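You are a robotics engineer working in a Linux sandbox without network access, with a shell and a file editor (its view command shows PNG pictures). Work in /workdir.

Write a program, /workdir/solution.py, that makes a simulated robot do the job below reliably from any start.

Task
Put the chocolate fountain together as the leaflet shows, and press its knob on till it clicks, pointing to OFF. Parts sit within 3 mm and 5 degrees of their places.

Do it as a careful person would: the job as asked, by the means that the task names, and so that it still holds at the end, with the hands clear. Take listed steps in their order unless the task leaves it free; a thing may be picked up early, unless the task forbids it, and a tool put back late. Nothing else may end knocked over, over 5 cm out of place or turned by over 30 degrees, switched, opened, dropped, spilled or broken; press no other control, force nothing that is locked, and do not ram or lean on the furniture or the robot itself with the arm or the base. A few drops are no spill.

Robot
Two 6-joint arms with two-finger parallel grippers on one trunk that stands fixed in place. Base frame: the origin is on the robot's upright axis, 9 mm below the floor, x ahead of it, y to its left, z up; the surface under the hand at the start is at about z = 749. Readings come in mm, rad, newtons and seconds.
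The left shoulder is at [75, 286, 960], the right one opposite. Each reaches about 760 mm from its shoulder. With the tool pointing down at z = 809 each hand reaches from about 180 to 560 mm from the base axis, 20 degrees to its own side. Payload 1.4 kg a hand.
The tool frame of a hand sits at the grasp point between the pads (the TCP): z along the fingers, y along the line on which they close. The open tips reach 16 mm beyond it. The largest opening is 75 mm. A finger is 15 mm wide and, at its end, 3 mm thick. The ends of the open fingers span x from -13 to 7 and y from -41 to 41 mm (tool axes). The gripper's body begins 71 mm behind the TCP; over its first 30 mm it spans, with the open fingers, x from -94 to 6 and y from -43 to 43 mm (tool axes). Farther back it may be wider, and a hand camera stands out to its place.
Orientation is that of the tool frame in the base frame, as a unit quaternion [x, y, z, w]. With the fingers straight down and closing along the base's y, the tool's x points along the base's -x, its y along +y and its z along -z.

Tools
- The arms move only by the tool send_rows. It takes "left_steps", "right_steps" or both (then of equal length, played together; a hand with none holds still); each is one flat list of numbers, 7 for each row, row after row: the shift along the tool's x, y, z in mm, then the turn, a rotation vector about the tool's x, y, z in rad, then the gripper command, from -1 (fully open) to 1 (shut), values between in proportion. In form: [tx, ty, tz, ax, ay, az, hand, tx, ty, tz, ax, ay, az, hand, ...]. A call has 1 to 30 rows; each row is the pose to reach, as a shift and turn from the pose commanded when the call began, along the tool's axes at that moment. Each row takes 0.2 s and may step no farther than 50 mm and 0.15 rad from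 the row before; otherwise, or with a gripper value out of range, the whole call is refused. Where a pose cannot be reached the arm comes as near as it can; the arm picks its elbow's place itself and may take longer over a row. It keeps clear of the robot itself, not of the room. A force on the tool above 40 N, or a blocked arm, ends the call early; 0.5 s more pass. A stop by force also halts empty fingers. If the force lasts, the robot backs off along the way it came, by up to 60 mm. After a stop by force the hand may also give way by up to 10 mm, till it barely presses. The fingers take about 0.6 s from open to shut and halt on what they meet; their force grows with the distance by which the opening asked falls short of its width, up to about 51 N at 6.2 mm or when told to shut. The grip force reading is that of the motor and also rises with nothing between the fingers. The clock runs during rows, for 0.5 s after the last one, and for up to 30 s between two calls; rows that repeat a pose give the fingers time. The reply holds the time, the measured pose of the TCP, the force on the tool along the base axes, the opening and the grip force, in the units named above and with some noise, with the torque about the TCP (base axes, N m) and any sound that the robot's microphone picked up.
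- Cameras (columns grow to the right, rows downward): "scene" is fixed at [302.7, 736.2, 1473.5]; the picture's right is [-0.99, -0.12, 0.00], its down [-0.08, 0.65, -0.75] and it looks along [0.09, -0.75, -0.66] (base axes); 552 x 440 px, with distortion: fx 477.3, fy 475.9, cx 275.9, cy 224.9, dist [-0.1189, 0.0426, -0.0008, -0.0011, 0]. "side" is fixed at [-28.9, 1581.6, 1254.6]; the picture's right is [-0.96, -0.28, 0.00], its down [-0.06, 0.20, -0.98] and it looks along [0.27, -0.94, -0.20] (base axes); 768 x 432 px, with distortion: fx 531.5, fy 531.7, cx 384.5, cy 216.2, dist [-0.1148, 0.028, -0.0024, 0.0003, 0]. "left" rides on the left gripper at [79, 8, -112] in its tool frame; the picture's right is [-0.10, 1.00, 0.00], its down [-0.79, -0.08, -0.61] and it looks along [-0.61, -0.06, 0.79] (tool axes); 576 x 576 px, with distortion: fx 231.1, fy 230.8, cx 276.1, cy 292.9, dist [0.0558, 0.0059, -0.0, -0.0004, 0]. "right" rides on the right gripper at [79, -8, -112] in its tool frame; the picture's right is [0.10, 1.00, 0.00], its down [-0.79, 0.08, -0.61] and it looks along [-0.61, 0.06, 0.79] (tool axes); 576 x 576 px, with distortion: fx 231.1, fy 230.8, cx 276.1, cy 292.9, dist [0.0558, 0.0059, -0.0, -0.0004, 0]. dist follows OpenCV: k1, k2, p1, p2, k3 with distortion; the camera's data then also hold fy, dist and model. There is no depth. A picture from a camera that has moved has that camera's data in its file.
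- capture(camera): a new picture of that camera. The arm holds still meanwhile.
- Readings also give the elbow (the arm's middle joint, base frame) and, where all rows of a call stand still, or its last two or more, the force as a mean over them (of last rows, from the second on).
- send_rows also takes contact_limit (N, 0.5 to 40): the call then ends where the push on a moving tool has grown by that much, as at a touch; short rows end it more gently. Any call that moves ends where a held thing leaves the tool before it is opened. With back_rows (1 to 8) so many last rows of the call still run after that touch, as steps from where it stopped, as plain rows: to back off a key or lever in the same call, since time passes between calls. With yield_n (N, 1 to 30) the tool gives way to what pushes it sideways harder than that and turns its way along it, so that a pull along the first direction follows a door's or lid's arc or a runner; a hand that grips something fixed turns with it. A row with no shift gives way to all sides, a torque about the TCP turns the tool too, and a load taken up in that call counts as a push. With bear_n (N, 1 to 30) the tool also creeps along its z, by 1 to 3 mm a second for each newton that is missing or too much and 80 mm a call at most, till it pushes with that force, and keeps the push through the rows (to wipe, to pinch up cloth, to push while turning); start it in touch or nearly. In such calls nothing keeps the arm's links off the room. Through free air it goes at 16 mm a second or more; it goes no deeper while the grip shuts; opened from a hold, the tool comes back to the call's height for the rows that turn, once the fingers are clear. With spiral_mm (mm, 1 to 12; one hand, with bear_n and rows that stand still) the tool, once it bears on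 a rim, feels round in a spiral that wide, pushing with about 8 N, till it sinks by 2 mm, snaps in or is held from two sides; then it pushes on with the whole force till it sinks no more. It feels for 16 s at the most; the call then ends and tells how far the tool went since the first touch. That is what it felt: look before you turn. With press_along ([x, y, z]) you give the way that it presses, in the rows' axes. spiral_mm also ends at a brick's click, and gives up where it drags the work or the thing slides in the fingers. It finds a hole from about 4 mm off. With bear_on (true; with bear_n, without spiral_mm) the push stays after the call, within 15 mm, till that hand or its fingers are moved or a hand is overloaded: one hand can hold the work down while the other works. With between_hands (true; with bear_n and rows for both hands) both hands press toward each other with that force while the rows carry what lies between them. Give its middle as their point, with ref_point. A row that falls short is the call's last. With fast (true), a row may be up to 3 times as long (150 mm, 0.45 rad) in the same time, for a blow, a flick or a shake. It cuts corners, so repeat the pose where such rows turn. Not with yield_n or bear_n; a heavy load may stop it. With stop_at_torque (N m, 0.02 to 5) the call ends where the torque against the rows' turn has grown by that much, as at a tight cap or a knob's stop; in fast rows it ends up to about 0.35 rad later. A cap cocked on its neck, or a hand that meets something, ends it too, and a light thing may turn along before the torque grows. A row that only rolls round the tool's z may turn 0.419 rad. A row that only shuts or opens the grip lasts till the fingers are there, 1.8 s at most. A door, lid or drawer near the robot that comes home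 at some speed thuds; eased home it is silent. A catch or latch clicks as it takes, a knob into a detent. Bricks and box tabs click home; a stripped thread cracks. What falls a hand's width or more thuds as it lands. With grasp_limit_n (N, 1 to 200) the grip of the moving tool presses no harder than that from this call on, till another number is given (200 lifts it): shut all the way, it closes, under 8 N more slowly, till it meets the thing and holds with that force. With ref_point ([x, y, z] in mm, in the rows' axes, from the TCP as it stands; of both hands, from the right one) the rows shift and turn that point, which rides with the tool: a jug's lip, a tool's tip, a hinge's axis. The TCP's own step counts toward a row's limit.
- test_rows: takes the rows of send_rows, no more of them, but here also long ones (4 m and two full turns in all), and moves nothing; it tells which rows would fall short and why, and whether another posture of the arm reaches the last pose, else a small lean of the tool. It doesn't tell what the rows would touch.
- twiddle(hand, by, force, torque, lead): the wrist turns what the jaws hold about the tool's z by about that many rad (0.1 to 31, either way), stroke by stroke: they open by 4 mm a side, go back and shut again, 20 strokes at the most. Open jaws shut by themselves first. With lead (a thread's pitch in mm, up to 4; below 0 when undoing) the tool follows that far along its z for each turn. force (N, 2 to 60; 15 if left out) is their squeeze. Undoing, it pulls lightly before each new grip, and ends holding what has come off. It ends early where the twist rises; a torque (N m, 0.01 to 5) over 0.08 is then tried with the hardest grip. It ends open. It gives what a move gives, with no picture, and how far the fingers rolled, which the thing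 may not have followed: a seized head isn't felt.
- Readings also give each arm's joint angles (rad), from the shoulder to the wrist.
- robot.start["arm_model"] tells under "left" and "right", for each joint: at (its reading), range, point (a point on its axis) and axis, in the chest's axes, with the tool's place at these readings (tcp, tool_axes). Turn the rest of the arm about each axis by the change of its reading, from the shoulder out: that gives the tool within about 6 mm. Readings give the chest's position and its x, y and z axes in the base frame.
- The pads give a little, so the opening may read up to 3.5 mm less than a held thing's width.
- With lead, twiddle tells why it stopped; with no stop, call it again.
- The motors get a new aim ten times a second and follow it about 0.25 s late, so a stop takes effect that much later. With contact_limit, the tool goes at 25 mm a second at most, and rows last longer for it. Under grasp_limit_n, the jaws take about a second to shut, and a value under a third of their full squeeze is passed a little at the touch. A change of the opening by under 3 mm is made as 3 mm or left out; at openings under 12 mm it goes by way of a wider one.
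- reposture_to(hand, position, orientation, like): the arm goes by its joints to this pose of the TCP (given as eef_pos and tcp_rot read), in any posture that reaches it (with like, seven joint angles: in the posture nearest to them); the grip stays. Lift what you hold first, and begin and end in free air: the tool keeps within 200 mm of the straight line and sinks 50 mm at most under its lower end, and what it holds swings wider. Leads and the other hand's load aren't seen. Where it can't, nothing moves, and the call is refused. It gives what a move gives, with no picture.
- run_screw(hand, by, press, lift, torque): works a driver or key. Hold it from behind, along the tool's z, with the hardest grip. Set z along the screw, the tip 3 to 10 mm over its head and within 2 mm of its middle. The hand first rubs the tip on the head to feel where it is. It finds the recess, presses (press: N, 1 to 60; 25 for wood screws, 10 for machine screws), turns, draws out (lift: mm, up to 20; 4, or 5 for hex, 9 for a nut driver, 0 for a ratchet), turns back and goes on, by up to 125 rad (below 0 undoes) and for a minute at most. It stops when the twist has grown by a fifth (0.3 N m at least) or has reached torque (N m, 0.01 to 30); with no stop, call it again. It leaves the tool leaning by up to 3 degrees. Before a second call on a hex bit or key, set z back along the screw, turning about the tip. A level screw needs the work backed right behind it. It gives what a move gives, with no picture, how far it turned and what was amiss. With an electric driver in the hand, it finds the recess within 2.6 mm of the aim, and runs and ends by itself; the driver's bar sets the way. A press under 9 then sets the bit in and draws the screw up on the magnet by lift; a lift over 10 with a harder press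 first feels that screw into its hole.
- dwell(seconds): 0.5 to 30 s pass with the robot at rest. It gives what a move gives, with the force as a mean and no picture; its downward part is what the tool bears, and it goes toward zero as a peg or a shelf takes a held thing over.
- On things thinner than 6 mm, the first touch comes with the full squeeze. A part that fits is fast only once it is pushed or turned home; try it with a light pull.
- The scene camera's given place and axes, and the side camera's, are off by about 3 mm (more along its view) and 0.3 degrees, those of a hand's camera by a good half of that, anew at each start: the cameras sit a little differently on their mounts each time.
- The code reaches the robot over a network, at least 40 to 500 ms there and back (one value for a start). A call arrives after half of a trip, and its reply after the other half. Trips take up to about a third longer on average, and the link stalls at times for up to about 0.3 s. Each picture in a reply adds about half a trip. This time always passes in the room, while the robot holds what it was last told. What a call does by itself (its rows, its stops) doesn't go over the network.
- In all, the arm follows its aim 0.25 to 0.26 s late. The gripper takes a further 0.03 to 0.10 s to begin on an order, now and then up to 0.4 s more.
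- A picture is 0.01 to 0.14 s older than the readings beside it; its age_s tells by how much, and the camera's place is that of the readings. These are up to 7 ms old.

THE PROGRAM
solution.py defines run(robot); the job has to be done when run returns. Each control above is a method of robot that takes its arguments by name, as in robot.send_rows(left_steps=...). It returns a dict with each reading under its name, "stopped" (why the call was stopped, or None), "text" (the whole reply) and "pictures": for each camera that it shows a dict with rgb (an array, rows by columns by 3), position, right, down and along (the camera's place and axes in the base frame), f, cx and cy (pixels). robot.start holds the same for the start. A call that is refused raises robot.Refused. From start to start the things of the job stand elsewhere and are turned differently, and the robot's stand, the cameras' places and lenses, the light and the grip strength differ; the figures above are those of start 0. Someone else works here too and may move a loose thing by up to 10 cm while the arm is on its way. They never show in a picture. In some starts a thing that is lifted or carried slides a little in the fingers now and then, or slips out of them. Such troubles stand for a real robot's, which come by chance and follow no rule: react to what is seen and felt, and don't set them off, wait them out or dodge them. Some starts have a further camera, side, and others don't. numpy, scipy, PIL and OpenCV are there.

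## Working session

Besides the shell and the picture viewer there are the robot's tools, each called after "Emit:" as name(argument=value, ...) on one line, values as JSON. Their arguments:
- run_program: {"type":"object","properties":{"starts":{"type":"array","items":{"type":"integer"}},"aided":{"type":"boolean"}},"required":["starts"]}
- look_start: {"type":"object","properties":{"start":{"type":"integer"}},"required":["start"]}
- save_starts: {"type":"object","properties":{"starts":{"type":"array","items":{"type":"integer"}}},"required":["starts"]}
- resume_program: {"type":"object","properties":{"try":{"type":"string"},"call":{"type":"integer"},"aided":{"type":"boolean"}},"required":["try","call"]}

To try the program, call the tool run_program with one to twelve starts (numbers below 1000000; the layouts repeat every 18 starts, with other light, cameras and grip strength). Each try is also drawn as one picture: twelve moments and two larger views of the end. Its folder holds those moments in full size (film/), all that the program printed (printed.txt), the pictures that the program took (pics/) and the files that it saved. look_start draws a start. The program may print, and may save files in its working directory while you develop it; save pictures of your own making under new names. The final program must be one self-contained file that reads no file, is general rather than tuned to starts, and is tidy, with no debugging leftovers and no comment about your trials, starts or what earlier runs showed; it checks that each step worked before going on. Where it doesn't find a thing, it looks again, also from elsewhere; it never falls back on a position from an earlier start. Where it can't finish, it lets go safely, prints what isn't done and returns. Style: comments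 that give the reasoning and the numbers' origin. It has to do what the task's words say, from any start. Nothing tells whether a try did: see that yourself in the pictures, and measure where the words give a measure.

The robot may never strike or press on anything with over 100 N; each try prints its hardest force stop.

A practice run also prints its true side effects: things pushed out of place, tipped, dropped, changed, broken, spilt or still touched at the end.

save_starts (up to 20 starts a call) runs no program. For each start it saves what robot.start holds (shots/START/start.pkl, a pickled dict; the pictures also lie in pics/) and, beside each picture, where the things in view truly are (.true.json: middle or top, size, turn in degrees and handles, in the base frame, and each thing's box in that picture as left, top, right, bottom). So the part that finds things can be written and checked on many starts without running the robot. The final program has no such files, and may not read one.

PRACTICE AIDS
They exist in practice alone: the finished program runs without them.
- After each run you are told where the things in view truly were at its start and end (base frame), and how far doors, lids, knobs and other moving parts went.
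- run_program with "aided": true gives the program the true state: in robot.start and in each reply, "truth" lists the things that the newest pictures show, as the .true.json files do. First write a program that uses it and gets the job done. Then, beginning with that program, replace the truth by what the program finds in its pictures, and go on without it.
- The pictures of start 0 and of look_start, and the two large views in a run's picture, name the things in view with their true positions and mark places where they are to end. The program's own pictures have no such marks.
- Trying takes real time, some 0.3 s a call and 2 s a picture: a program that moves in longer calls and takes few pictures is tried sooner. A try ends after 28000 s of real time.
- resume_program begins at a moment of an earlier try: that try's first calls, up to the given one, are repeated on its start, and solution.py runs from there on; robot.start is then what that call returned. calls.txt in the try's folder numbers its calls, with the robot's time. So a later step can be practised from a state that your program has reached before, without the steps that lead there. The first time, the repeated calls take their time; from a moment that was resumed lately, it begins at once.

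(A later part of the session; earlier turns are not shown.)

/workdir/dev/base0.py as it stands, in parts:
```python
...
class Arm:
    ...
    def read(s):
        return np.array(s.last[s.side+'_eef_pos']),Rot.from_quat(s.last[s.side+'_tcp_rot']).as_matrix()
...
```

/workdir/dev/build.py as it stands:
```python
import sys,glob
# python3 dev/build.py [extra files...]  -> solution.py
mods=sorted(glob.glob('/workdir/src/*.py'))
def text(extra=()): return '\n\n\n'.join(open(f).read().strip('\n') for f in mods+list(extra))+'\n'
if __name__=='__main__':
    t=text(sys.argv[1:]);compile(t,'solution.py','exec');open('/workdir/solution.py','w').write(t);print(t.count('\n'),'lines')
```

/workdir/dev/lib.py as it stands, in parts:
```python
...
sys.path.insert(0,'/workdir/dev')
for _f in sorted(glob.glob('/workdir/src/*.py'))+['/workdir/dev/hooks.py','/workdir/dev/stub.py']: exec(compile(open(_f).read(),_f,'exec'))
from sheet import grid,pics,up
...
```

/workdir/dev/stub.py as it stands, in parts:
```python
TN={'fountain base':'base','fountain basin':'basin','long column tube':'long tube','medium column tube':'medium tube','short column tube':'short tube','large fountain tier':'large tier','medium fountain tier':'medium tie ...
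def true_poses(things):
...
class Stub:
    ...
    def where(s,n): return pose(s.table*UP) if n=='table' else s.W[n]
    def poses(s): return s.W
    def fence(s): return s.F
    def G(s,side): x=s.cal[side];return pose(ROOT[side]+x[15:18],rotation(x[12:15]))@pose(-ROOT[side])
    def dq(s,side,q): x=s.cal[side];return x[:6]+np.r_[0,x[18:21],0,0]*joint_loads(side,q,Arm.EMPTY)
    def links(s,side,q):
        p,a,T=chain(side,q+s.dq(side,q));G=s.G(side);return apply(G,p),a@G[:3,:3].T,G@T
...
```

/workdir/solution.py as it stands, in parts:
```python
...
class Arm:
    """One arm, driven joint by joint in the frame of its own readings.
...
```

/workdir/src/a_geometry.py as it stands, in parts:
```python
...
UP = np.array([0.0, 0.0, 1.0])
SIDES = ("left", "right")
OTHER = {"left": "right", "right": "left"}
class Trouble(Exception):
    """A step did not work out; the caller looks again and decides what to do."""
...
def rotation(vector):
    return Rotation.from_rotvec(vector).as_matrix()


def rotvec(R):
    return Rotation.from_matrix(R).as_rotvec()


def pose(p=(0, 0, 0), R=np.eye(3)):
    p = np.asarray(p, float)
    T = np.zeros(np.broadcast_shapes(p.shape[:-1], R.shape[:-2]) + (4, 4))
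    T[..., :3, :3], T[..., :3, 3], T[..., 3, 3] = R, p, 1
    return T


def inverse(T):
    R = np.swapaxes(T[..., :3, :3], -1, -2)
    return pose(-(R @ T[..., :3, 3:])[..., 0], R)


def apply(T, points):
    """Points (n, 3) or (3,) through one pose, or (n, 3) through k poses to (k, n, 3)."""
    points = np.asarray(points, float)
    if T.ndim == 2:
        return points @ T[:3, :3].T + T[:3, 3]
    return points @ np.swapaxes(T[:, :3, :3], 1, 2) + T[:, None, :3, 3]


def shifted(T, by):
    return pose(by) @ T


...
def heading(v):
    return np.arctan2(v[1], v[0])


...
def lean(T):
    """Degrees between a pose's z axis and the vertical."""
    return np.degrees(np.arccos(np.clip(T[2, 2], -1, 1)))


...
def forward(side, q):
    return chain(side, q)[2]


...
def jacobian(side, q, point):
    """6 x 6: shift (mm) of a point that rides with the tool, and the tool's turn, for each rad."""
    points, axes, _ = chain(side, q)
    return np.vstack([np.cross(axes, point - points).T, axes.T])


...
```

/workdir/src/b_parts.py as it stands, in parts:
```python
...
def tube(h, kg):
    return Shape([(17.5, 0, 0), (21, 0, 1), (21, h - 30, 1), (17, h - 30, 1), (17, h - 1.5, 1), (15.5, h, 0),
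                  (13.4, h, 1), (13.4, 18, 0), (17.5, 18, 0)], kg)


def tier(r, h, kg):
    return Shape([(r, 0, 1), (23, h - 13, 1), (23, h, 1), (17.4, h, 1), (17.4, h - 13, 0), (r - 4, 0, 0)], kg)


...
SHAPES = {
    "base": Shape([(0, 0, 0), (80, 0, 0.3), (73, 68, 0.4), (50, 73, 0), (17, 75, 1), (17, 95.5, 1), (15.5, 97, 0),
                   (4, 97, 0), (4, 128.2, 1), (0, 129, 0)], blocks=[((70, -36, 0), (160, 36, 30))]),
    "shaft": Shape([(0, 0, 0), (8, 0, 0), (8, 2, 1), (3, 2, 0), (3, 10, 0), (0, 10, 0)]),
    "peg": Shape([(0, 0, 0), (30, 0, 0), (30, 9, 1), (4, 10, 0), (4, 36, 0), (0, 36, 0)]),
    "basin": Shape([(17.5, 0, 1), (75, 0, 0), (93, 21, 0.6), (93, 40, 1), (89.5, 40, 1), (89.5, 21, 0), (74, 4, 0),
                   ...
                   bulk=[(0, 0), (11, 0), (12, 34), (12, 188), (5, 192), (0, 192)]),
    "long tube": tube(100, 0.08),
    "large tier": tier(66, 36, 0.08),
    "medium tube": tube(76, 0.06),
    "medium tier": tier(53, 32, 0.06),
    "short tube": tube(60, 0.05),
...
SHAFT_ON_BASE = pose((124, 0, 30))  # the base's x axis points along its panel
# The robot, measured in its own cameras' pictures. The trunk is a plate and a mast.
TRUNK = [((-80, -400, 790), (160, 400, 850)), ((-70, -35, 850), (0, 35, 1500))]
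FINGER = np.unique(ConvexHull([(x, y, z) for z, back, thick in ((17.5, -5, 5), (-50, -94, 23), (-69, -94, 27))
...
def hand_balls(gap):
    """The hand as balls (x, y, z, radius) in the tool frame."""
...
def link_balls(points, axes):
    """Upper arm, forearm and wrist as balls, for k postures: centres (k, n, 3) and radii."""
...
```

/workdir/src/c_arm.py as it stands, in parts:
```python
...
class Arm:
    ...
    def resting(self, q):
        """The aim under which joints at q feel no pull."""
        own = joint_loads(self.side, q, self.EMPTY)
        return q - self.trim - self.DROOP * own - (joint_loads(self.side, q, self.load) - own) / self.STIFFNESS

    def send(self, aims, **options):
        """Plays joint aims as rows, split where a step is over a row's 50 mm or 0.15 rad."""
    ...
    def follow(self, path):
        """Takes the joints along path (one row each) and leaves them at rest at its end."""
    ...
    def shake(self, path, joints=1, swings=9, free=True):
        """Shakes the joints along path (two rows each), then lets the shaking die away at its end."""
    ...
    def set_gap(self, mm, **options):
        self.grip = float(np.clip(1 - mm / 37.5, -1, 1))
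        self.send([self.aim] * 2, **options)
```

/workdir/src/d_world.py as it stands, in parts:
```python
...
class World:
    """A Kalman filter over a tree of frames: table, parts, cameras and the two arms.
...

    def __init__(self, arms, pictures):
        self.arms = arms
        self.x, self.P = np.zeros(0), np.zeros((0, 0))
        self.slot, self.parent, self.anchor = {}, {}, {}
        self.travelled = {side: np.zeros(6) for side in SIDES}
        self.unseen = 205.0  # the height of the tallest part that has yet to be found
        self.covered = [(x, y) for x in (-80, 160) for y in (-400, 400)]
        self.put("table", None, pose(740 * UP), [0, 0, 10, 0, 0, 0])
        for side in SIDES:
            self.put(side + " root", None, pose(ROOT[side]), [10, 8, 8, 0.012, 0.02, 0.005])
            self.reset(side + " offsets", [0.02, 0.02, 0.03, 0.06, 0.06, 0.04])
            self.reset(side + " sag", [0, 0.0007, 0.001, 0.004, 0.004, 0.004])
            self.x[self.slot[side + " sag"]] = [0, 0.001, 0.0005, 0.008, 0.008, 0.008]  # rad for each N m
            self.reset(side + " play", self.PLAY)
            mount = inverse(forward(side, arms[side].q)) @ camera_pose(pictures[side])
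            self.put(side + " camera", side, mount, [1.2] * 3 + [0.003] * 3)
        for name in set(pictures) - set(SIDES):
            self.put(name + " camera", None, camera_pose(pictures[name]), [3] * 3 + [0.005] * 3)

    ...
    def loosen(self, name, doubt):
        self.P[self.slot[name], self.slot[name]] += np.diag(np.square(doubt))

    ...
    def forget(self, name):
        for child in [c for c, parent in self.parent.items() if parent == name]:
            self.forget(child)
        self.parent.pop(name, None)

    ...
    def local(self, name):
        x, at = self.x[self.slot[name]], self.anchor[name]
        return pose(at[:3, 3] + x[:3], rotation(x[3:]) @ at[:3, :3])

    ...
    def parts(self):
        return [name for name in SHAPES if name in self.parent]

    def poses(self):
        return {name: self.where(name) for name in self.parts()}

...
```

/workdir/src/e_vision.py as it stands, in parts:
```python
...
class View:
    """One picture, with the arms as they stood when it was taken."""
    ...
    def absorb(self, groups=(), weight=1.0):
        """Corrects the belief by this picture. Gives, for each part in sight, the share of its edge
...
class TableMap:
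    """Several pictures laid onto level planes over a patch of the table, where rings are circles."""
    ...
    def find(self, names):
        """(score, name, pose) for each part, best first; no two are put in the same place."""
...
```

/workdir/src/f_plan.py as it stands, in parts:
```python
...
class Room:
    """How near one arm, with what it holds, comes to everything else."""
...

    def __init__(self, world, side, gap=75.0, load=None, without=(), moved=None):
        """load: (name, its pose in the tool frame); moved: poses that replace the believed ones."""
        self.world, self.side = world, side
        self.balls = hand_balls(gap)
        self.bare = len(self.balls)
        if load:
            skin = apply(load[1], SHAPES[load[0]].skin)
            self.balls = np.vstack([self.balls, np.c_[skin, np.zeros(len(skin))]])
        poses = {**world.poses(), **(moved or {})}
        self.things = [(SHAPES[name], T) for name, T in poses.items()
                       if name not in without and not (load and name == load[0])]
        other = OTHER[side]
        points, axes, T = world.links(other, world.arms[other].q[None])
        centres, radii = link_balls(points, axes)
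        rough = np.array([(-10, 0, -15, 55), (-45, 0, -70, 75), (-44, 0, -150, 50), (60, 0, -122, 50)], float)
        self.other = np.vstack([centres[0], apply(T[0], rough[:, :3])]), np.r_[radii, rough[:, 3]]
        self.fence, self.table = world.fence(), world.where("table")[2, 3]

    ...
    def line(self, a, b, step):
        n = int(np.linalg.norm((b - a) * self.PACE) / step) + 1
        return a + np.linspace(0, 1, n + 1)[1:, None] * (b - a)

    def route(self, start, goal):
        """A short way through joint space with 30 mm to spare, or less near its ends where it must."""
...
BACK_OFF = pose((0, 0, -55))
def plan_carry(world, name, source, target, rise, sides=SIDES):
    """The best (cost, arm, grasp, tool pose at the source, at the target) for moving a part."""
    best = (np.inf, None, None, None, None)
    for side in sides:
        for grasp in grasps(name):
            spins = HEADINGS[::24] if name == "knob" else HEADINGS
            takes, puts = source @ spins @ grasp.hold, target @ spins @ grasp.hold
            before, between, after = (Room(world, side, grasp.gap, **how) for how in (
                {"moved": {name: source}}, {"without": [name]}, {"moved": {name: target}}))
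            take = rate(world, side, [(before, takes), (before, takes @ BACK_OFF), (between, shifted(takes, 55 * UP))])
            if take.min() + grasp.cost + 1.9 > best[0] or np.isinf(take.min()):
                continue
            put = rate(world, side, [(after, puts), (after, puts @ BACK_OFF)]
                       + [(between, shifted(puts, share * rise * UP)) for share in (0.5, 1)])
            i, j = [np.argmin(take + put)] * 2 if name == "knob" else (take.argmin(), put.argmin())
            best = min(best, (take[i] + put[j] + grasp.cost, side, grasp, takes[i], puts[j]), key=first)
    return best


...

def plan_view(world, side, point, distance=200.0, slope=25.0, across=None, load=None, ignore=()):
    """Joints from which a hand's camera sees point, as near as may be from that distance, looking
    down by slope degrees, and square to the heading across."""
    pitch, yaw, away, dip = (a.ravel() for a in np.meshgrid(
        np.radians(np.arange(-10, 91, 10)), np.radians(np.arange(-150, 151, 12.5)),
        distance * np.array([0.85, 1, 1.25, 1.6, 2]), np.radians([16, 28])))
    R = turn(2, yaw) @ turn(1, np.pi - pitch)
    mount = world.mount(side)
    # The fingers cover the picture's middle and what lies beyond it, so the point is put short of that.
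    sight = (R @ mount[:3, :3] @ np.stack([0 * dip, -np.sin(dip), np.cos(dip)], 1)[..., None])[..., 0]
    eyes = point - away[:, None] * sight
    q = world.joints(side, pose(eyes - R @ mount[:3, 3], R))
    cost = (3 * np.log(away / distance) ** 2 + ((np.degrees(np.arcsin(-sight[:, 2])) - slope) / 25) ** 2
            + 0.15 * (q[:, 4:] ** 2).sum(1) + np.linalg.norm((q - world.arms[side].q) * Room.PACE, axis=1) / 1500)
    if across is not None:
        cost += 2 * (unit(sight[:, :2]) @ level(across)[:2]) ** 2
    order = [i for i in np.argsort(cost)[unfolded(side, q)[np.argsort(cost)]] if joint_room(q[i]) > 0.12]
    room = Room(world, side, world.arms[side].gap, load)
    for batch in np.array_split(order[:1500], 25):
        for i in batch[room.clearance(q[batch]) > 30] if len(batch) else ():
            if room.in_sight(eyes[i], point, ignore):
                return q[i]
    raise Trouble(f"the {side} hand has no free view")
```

```bash
cd /workdir && python3 - <<'E'
import re
p='src/b_parts.py';s=open(p).read()
s=s.replace('(160, 400, 850)), ((-70, -35, 850)','(165, 400, 853)), ((-70, -35, 850)').replace('tube(100, 0.08)','tube(100, 0.1)').replace('tier(66, 36, 0.08)','tier(66, 36, 0.1)').replace('tube(76, 0.06)','tube(76, 0.07)').replace('tier(53, 32, 0.06)','tier(53, 32, 0.07)')
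open(p,'w').write(s)
p='src/f_plan.py';s=open(p).read()
s=s.replace('''    def __init__(self, world, side, gap=75.0, load=None, without=(), moved=None):
        """load: (name, its pose in the tool frame); moved: poses that replace the believed ones."""
        self.world, self.side = world, side
        self.balls = hand_balls(gap)
        self.bare = len(self.balls)
        if load:
            skin = apply(load[1], SHAPES[load[0]].skin)
            self.balls = np.vstack([self.balls, np.c_[skin, np.zeros(len(skin))]])
        poses = {**world.poses(), **(moved or {})}
        self.things = [(SHAPES[name], T) for name, T in poses.items()
                       if name not in without and not (load and name == load[0])]
        other = OTHER[side]
        points, axes, T = world.links(other, world.arms[other].q[None])
        centres, radii = link_balls(points, axes)
        rough = np.array([(-10, 0, -15, 55), (-45, 0, -70, 75), (-44, 0, -150, 50), (60, 0, -122, 50)], float)
        self.other = np.vstack([centres[0], apply(T[0], rough[:, :3])]), np.r_[radii, rough[:, 3]]
''','''    def __init__(self, world, side, gap=None, without=(), moved=None, other=()):
        """moved: poses that replace the believed ones; other: postures that the other arm has yet to take."""
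        self.world, self.side = world, side
        self.balls = hand_balls(world.arms[side].gap if gap is None else gap)
        held = [name for name in world.held_by(side) if name not in without and name not in (moved or {})]
        for name in held:
            skin = apply(world.local(name), SHAPES[name].skin)
            self.balls = np.vstack([self.balls, np.c_[skin, np.zeros(len(skin))]])
        poses = {**world.poses(), **(moved or {})}
        self.things = [(SHAPES[name], T) for name, T in poses.items() if name not in [*without, *held]]
        points, axes, T = world.links(OTHER[side], np.array([world.arms[OTHER[side]].q, *other]))
        centres, radii = link_balls(points, axes)
        rough = np.array([(-10, 0, -15, 55), (-45, 0, -70, 75), (-44, 0, -150, 50), (60, 0, -122, 50)], float)
        self.other = (np.concatenate([centres, apply(T, rough[:, :3])], 1).reshape(-1, 3),
                      np.tile(np.r_[radii, rough[:, 3]], len(T)))
''')
s=s.replace('''    """The best (cost, arm, grasp, tool pose at the source, at the target) for moving a part."""''','''    """The best (cost, arm, grasp, spin about the part's axis at the source, at the target) for moving it."""''')
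s=s.replace('side, grasp, takes[i], puts[j]), key=first)','side, grasp, spins[i], spins[j]), key=first)')
s=s.replace('across=None, load=None, ignore=()):','across=None, ignore=(), other=()):').replace('room = Room(world, side, world.arms[side].gap, load)','room = Room(world, side, other=other)')
open(p,'w').write(s)
p='src/d_world.py';s=open(p).read()
s=s.replace('''    def poses(self):''','''    def held_by(self, parent):
        return [name for name in self.parts() if self.parent[name] == parent]

    def poses(self):''')
open(p,'w').write(s)
E
cat > src/g_job.py <<'E'
# ---------------------------------------------------------------- the job

# The leaflet's order. For each part: what carries it, its foot's height on that, how far it slides on.
STEPS = {
    "basin": ("base", 75, 22),
    "auger": ("base", 97, 32),
    "long tube": ("base", 79, 18),
    "large tier": ("long tube", 47, 30),
    "medium tube": ("long tube", 83, 17),
    "medium tier": ("medium tube", 27, 30),
    "short tube": ("medium tube", 59, 17),
    "small tier": ("short tube", 15, 30),
    "crown": ("short tube", 43, 17),
}
LARGE = ["base", "basin", "large tier", "medium tier", "small tier"]
SMALL = ["long tube", "medium tube", "short tube", "crown", "peg", "knob"]
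PARK = np.array([0, -0.6, 1.8, 1.2, 0, 0])  # folded back over its own shoulder


class Job:
    def __init__(self, robot):
        self.robot = robot
        self.arms = {side: Arm(robot, side) for side in SIDES}
        self.world = World(self.arms, robot.start["pictures"])

    # ------------------------------------------------------------ moving

    def travel(self, side, q):
        room = Room(self.world, side)
        way = room.route(self.arms[side].q, q)
        self.arms[side].follow(np.vstack([room.line(a, b, 35) for a, b in zip(way, way[1:])]))

    def park(self, side):
        if np.abs(self.arms[side].q - PARK).max() > 0.1:
            self.travel(side, PARK)

    def straight(self, side, T, step):
        """Joints along the straight way from where the tool is to T."""
        now = self.world.where(side)
        shift, twist = T[:3, 3] - now[:3, 3], rotvec(T[:3, :3] @ now[:3, :3].T)
        t = np.linspace(0, 1, int(max(np.linalg.norm(shift), 100 * np.linalg.norm(twist)) / step) + 2)[1:, None]
        return self.world.joints(side, pose(now[:3, 3] + t * shift, rotation(t * twist) @ now[:3, :3]))

    def slide(self, side, T):
        self.arms[side].follow(self.straight(side, T, 8))

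    def ease(self, side, T, point=np.zeros(3), swings=9, free=True):
        """Shakes the tool along to T. Gives how far a point of the tool's frame has ended from its goal."""
        arm, path, joints = self.arms[side], self.straight(side, T, 3.5), np.ones(6)
        if abs(path[-1, 0] - arm.q[0]) < 0.008:
            # The first joint comes to rest least exactly, so it stays and the wrist makes up for it.
            J = jacobian(side, path[-1], apply(forward(side, path[-1]), point)) * np.c_[[1, 1, 1, 150, 150, 30]]
            path = path + (path[:, :1] - arm.q[0]) * np.r_[-1, np.linalg.lstsq(J[:, 1:], J[:, 0], rcond=None)[0]]
            joints[0] = arm.trim[0] = 0
        arm.shake(path, joints, swings, free)
        return apply(self.world.where(side), point) - apply(T, point)

    # ------------------------------------------------------------ looking

    def look(self, camera):
        world = self.world
        view = View(world, camera, self.robot.capture(camera=camera)["pictures"][camera])
        still = [name for name in world.parts() if world.parent[name] not in SIDES]
        view.seen = view.absorb([still] + [[name] for name in world.parts()])
        return view

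    def look_down(self, point, sides=None, distance=380):
        for side in sides or SIDES[::1 if point[1] > 0 else -1]:
            try:
                self.travel(side, plan_view(self.world, side, point, distance, 60, ignore=SHAPES))
                return [self.look(side)]
            except Trouble:
                continue
        return []

    def stand(self, name, T, doubt):
        """Enters a part that stands on the table at T."""
        world = self.world
        world.put(name, "table", inverse(world.where("table")) @ T, [doubt, doubt, 0.2, 0.002, 0.002, 0.05])
        if name == "base":
            world.put("shaft", name, SHAFT_ON_BASE, [0.7, 0.3, 0.5, 0, 0, 0])
        if name == "peg":
            world.put("auger", name, pose(10 * UP), [0.3, 0.3, 0.3, 0.006, 0.006, 0])

    def discover(self, views, names, centre, reach, doubt=3.0, least=0.4):
        table = TableMap(self.world, views, centre[:2] - reach, centre[:2] + reach)
        for score, name, T in list(table.find(names)):
            if score > least:
                self.stand(name, T, doubt)

    def survey(self):
        world = self.world
        view = View(world, "scene", self.robot.start["pictures"]["scene"])
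        self.discover([view], ["basin", "base"], np.array([410, 25]), np.array([390, 575]), 15, 0.45)
        if not world.parts():
            raise Trouble("neither the base nor the basin is in sight")
        view.absorb()
        middle = np.mean([world.where(name)[:3, 3] for name in world.held_by("table")], 0)
        views = []
        for side in SIDES:
            self.park(OTHER[side])
            views += self.look_down(middle, [side])
        centre = world.where(world.parts()[0])[:3, 3]
        for dy in (-340, -150, 50, 250):
            for dx in (-150, 130):
                point = centre + (dx, dy, 0)
                self.park("right" if point[1] > 0 else "left")
                views += self.look_down(point)
        for _ in range(2):
            for name in world.parts():
                world.forget(name)
            for names in (LARGE, SMALL):
                self.discover(views, names, centre, np.array([380, 560]))
                for view in views:
                    view.absorb([world.parts()], 0.3)
        missing = [name for name in LARGE + SMALL if name not in world.parts()]
        if missing:
            raise Trouble("not found: " + ", ".join(missing))
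        world.unseen = 0.0

    # ------------------------------------------------------------ taking and putting

    def seat(self, name):
        carrier, height, _ = STEPS[name]
        return self.world.where(carrier) @ pose(height * UP)

    def headroom(self, name):
        """How far over its seat a part has to be to clear what it goes onto."""
        tallest = "auger" if self.world.parent["auger"] == "base" else "base"
        return self.world.where(tallest)[2, 3] + SHAPES[tallest].height - self.seat(name)[2, 3]

    def take(self, side, name, grasp, spin):
        world, arm = self.world, self.arms[side]

        def goal():
            return world.where(name) @ spin @ grasp.hold

        arm.set_gap(grasp.gap)
        self.travel(side, world.joints(side, goal() @ BACK_OFF))
        self.look(side)
        self.slide(side, goal() @ pose((0, 0, -18)))
        self.look(side)
        for _ in range(3):
            if np.linalg.norm(self.ease(side, goal())) < 1.8:
                break
        arm.set_gap(0)
        if abs(arm.gap - grasp.width) > 4:
            raise Trouble(f"the fingers shut to {arm.gap} mm on the {name}")
        held = inverse(world.where(side)) @ world.where(name) @ spin
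        nominal = inverse(grasp.hold)
        nominal[[0, 2], 3] = held[[0, 2], 3]
        world.put(name, side, nominal, [2, 1, 2, 0.015, 0.03, 0.015])
        arm.load = SHAPES[name].kg, apply(nominal, UP * SHAPES[name].height / 2)
        start = world.where(side)
        if name == "auger":
            self.ease(side, shifted(start, 35 * UP), swings=2, free=False)
        self.slide(side, shifted(start, 55 * UP))
        self.look(side)

    def put(self, side, name, grasp, spin):
        world, arm, other = self.world, self.arms[side], OTHER[side]
        top, gate = self.headroom(name) + 8, STEPS[name][2]
        threaded = world.parent["auger"] == "base"

        def goal(height):
            T = shifted(self.seat(name), height * UP)
            if threaded:  # the auger leans a little on its pin: meet its tip, then draw it upright
                tip = apply(world.where("auger"), UP * SHAPES["auger"].height)
                T[:2, 3] += (tip - T[:3, 3])[:2] * np.interp(height, [max(top - 70, gate + 5), max(top - 40, gate + 6)], [0, 1])
            return T @ spin @ inverse(world.local(name))

        def height_now():
            return (world.where(name) - self.seat(name))[2, 3]

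        def lower(height, **how):
            return self.ease(side, goal(height), world.local(name)[:3, 3], **how)

        def watch(height):
            point = self.seat(name)[:3, 3] + (height + 10) * UP
            sweep = [world.joints(side, goal(h)) for h in (0, top / 2, top)]
            self.travel(other, plan_view(world, other, point, 180, 20, heading(world.where(side)[:3, 2]), SHAPES, sweep))

        def check():
            world.loosen(name, [1, 0.2, 1, 0.003, 0.015, 0.003])
            self.look(side)
            self.look(other)

        def line_up(height, within):
            check()
            for _ in range(4):
                if np.linalg.norm(lower(height)[:2]) < within:
                    break

        self.travel(side, world.joints(side, goal(top + 10)))
        lower(top)
        watch(top)
        line_up(top, 1.0)
        marks = list(np.linspace(top, gate + 5, int((top - gate - 5) / 28) + 2)[1:]) + [gate - 9, 0]
        misses = 0
        while marks:
            if lower(marks[0], swings=5, free=False)[2] < 4:
                if marks.pop(0) == gate + 5:
                    if top - gate > 70:
                        watch(gate)
                    line_up(gate + 5, 0.6)
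            else:
                misses += 1
                if misses > 6:
                    raise Trouble(f"the {name} does not go on")
                check()
                line_up(height_now() + 5, 0.6)
        arm.load = Arm.EMPTY
        lower(-3, swings=5, free=False)
        check()
        if height_now() > 5:
            raise Trouble(f"the {name} is not down on its seat")
        at = inverse(world.where(STEPS[name][0])) @ world.where(name)
        arm.send([arm.resting(arm.q)])
        arm.set_gap(grasp.gap)
        world.put(name, STEPS[name][0], pose(at[2, 3] * UP), [0.4, 0.4, 1, 0.01, 0.01, 0])
        self.slide(side, world.where(side) @ BACK_OFF)
        self.look(side)
        self.look(other)

    def fit(self, name):
        world = self.world
        for side in SIDES:
            self.park(side)
        _, side, grasp, take, put = plan_carry(world, name, world.where(name), self.seat(name), self.headroom(name) + 15)
        if side is None:
            raise Trouble(f"no grasp takes the {name} to its place")
        self.take(side, name, grasp, take)
        self.put(side, name, grasp, put)
        self.park(OTHER[side])


def run(robot):
    job = Job(robot)
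    job.survey()
    for name in STEPS:
        job.fit(name)
E
cat > dev/hooks.py <<'E'


# ======== dev hooks
import pickle, time, traceback
np.set_printoptions(precision=1,suppress=True,linewidth=190)
LOG=[];SNAP=[];STATE={}
class Spy:
    def __init__(s,r): s.r=r;s.start=r.start;s.Refused=r.Refused;s.n=0;s.last=r.start;s.truth=r.start.get('truth');s.t=0;LOG.append(('start',r.start))
    def __getattr__(s,name):
        if name.startswith('__'): raise AttributeError(name)
        def f(**kw):
            s.n+=1;out=getattr(s.r,name)(**kw)
            if name=='capture': LOG.append(('cap',kw['camera'],out,s.n));s.truth=out.get('truth')
            elif name!='test_rows':
                LOG.append(('go',name,kw,s.n,out));s.last=out;s.t=out.get('clock',s.t)
                extra=[l for l in out['text'].split('\n') if not l.startswith(('left_','right_','chest','clock')) and 'joints allow' not in l and 'mean' not in l]
                if extra or out['stopped']: print('   [call',s.n,name,extra,out['stopped'],']')
            return out
        return f
def save(): pickle.dump(LOG,open('log.pkl','wb'));pickle.dump(SNAP,open('snap.pkl','wb'));pickle.dump(STATE,open('state.pkl','wb'))
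def freeze(job):
    w={k:copy.deepcopy(v) for k,v in job.world.__dict__.items() if k!='arms'}
    a={s:{k:copy.deepcopy(v) for k,v in A.__dict__.items() if k not in('robot','reply')} for s,A in job.arms.items()}
    j={k:copy.deepcopy(v) for k,v in job.__dict__.items() if k not in('robot','arms','world')}
    return w,a,j
def thaw(job,st):
    job.world.__dict__.update(copy.deepcopy(st[0]));job.__dict__.update(copy.deepcopy(st[2]))
    for s in SIDES: job.arms[s].__dict__.update(copy.deepcopy(st[1][s]))
def blank_job(robot):
    job=Job.__new__(Job);job.robot=robot;job.arms={s:Arm.__new__(Arm) for s in SIDES}
    for A in job.arms.values(): A.robot=robot;A.reply=getattr(robot,'start',None)
    job.world=World.__new__(World);job.world.arms=job.arms;return job
def sn(n): return ''.join(p[:2] for p in n.split()) if ' ' in n else n[:5]
E
cat > dev/trace.py <<'E'
def _wrap(cls,name,after=None,before=None):
    f=getattr(cls,name)
    def g(self,*a,**k):
        if before: before(self,*a,**k)
        r=f(self,*a,**k)
        if after: after(self,r,*a,**k)
        return r
    setattr(cls,name,g)
def _p(job,*a): print(f'{job.robot.n:4d} {job.robot.t:5.0f}s',*a)
def _errs(job,names=None):
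    if not job.robot.truth: return ''
    out=[];w=job.world;E={}
    for t in job.robot.truth:
        n=TN.get(t['name'])
        if n in w.parent:
            T=w.where(n);c=apply(T,(40*(n=='base'),0,SHAPES[n].height/2));E[n]=c-t['centre']
    if not E: return ''
    m=np.median(list(E.values()),0)
    return f' |off {m}'+''.join(f' {sn(n)}{e-m}' for n,e in E.items() if np.abs(e-m).max()>1.6)
def _before_look(job,cam,*a,**k): job.robot.pre=freeze(job)
def _after_look(job,v,cam,*a,**k):
    post=freeze(job);post[0].pop('P');job.robot.pre[0]['P']=job.robot.pre[0]['P'].astype(np.float64)
    SNAP.append((job.robot.n,cam,job.robot.pre,post))
    _p(job,f'look#{len(SNAP)-1}',cam,' '.join(f'{sn(n)}:{a*100:.0f}/{b}' for n,(a,b) in v.seen.items() if b>=20),_errs(job))
_wrap(Job,'look',_after_look,_before_look)
def _after_ease(job,r,side,*a,**k):
    A=job.arms[side];h=job.world.held_by(side);x=''
    if h and h[0] in STEPS and STEPS[h[0]][0] in job.world.parent:
        d=inverse(job.seat(h[0]))@job.world.where(h[0])
        if np.hypot(*d[:2,3])<30: x=f'rel {d[:3,3]} lean {lean(d):.1f}'
    _p(job,'  ease',side,r,x,'trim',(1000*A.trim).round(),'F',A.force)
_wrap(Job,'ease',_after_ease)
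def _mark(tag):
    def f(job,*a,**k):
        STATE[job.robot.n]=STATE.get(job.robot.n) or freeze(job)
        _p(job,tag.upper(),*[(f'p{x.pitch}' if isinstance(x,Grasp) else x) for x in a if not isinstance(x,np.ndarray)],f'cpu {time.process_time():.0f}')
    return f
for _n in('fit','take','put','survey'): _wrap(Job,_n,None,_mark(_n))
_wrap(Arm,'set_gap',lambda A,r,mm,**k:print(f'{A.robot.n:4d}          gap',mm,'->',A.gap))
_find=TableMap.find
def _f(self,names,*a,**k):
    r=list(_find(self,names,*a,**k));print('      find',' '.join(f'{sn(n)}:{s:.2f}@{T[0,3]:.0f},{T[1,3]:.0f}' for s,n,T in r));return r
TableMap.find=_f
_ti=Trouble.__init__
def _t(self,*a): print('   !! Trouble',*a);_ti(self,*a)
Trouble.__init__=_t
_run=run
def run(robot):
    robot=Spy(robot)
    try: (globals().get('main') or _run)(robot)
    except Exception: print(traceback.format_exc())
    print('END',robot.n,robot.t,'cpu',time.process_time());save();print('\n'*3000)
E
python3 - <<'E'
p='/workdir/dev/stub.py';s=open(p).read()
s=s.replace("    def poses(s): return s.W\n","    def poses(s): return s.W\n    def held_by(s,p): return []\n")
open(p,'w').write(s)
E
cat > tmp/e11.py <<'E'
def main(robot):
    job=Job(robot);job.survey()
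E
python3 dev/build.py dev/hooks.py dev/stub.py dev/trace.py
```

```text
1466 lines
```

Emit:
run_program(starts=[0,1,2], aided=true)

```text
start 0: the program ran to its end; ended at 776 s after 273 calls; force stops 0; side effects: cf tier is still touched; picture: runs/017_start0/film.png
truly, at the start (base frame, mm): fountain base middle [359.0, -74.0, 814.0], turned -95.0 degrees; fountain basin middle [361.0, 191.0, 769.0], turned -26.0 degrees; long column tube middle [202.0, -81.0, 799.0], turned -100.0 degrees; large fountain tier middle [242.0, -351.0, 767.0], turned -88.0 degrees; medium column tube middle [278.0, -194.0, 787.0], turned -151.0 degrees; medium fountain tier middle [470.0, -423.0, 765.0], turned 55.0 degrees; short column tube middle [540.0, -43.0, 779.0], turned -142.0 degrees; small fountain tier middle [541.0, 68.0, 763.0], turned -15.0 degrees; fountain crown middle [540.0, -148.0, 767.0], turned 36.0 degrees; fountain auger middle [414.0, -263.0, 855.0], turned -59.0 degrees; fountain knob middle [253.0, 42.0, 761.0], turned -71.0 degrees; drying peg middle [414.0, -263.0, 767.0], turned -59.0 degrees; green plug middle [399.0, -544.0, 757.0], turned -95.0 degrees; green lead middle [259.0, -557.0, 752.0]; green plug middle [394.0, -596.0, 757.0], turned -95.0 degrees
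truly, at the end (base frame, mm): fountain base middle [359.0, -74.0, 814.0], turned -95.0 degrees; fountain basin middle [399.0, -79.0, 844.0], turned -65.0 degrees; long column tube middle [399.0, -78.0, 878.0], turned 37.0 degrees; large fountain tier middle [244.0, -348.0, 808.0], turned -88.0 degrees; medium column tube middle [278.0, -194.0, 787.0], turned -151.0 degrees; medium fountain tier middle [470.0, -423.0, 765.0], turned 55.0 degrees; short column tube middle [540.0, -43.0, 779.0], turned -142.0 degrees; small fountain tier middle [541.0, 68.0, 763.0], turned -15.0 degrees; fountain crown middle [540.0, -148.0, 767.0], turned 36.0 degrees; fountain auger middle [398.0, -78.0, 942.0], turned -16.0 degrees; fountain knob middle [253.0, 42.0, 761.0], turned -71.0 degrees; drying peg middle [416.0, -262.0, 767.0], turned -59.0 degrees; green lead middle [259.0, -557.0, 752.0]; green plug middle [399.0, -544.0, 757.0], turned -95.0 degrees; green plug middle [394.0, -596.0, 757.0], turned -95.0 degrees; orange lead middle [249.0, -665.0, 752.0]

start 1: the program ran to its end; ended at 1061 s after 351 calls; force stops 0; side effects: none; picture: runs/017_start1/film.png
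truly, at the start (base frame, mm): fountain base middle [479.0, -224.0, 801.0], turned -99.0 degrees; fountain basin middle [369.0, 45.0, 756.0], turned 106.0 degrees; long column tube middle [524.0, -45.0, 786.0], turned -158.0 degrees; large fountain tier middle [274.0, -520.0, 754.0], turned -173.0 degrees; medium column tube middle [570.0, -545.0, 774.0], turned 174.0 degrees; medium fountain tier middle [445.0, -470.0, 752.0], turned -99.0 degrees; short column tube middle [361.0, -355.0, 766.0], turned -6.0 degrees; small fountain tier middle [578.0, 56.0, 750.0], turned 80.0 degrees; fountain crown middle [446.0, -358.0, 754.0], turned -91.0 degrees; fountain auger middle [573.0, -391.0, 842.0], turned -71.0 degrees; fountain knob middle [300.0, -178.0, 748.0], turned 4.0 degrees; green lead middle [292.0, -668.0, 739.0]; orange lead middle [275.0, -775.0, 739.0]; green plug middle [432.0, -664.0, 744.0], turned -99.0 degrees; green plug middle [424.0, -716.0, 744.0], turned -99.0 degrees; orange plug middle [415.0, -771.0, 744.0], turned -99.0 degrees
truly, at the end (base frame, mm): fountain base middle [479.0, -224.0, 801.0], turned -99.0 degrees; fountain basin middle [519.0, -230.0, 831.0], turned 69.0 degrees; long column tube middle [519.0, -231.0, 865.0], turned -174.0 degrees; large fountain tier middle [520.0, -231.0, 883.0], turned -130.0 degrees; medium column tube middle [520.0, -231.0, 939.0], turned -151.0 degrees; medium fountain tier middle [521.0, -231.0, 947.0], turned -71.0 degrees; short column tube middle [520.0, -231.0, 993.0], turned 51.0 degrees; small fountain tier middle [521.0, -230.0, 995.0], turned 56.0 degrees; fountain crown middle [521.0, -230.0, 1027.0], turned -129.0 degrees; fountain auger middle [518.0, -231.0, 929.0], turned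 -58.0 degrees; fountain knob middle [300.0, -178.0, 748.0], turned 4.0 degrees; drying peg middle [573.0, -391.0, 754.0], turned -71.0 degrees; fountain leaflet middle [766.0, -111.0, 869.0], turned -99.0 degrees
truly, parts that move: date tag printer roll cover turns from 0 (shut) to 100 (open) degrees: -0 at the start, -0 to -0 on the way, -0 at the end

start 2: the program ran to its end; ended at 988 s after 341 calls; force stops 0; side effects: none; picture: runs/017_start2/film.png
truly, at the start (base frame, mm): fountain base middle [418.0, -2.0, 795.0], turned 99.0 degrees; fountain basin middle [293.0, 198.0, 750.0], turned -75.0 degrees; long column tube middle [492.0, 156.0, 780.0], turned 101.0 degrees; large fountain tier middle [372.0, -357.0, 748.0], turned 10.0 degrees; medium column tube middle [367.0, -144.0, 768.0], turned -81.0 degrees; medium fountain tier middle [527.0, -219.0, 746.0], turned -139.0 degrees; short column tube middle [600.0, -10.0, 760.0], turned -100.0 degrees; small fountain tier middle [512.0, 269.0, 744.0], turned 41.0 degrees; fountain crown middle [584.0, 137.0, 748.0], turned -71.0 degrees; fountain auger middle [686.0, -250.0, 836.0], turned -67.0 degrees; fountain knob middle [294.0, -187.0, 742.0], turned -67.0 degrees
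truly, at the end (base frame, mm): fountain base middle [418.0, -2.0, 795.0], turned 99.0 degrees; fountain basin middle [379.0, -8.0, 825.0], turned -103.0 degrees; long column tube middle [379.0, -8.0, 859.0], turned 80.0 degrees; large fountain tier middle [379.0, -7.0, 878.0], turned 102.0 degrees; medium column tube middle [379.0, -8.0, 933.0], turned -93.0 degrees; medium fountain tier middle [380.0, -7.0, 941.0], turned -106.0 degrees; short column tube middle [379.0, -8.0, 987.0], turned -106.0 degrees; small fountain tier middle [380.0, -9.0, 989.0], turned 5.0 degrees; fountain crown middle [379.0, -9.0, 1021.0], turned -90.0 degrees; fountain auger middle [378.0, -8.0, 923.0], turned -27.0 degrees; fountain knob middle [294.0, -187.0, 742.0], turned -67.0 degrees
truly, parts that move: date tag printer roll cover turns from 0 (shut) to 100 (open) degrees: -0 at the start, -0 to -0 on the way, -0 at the end
```

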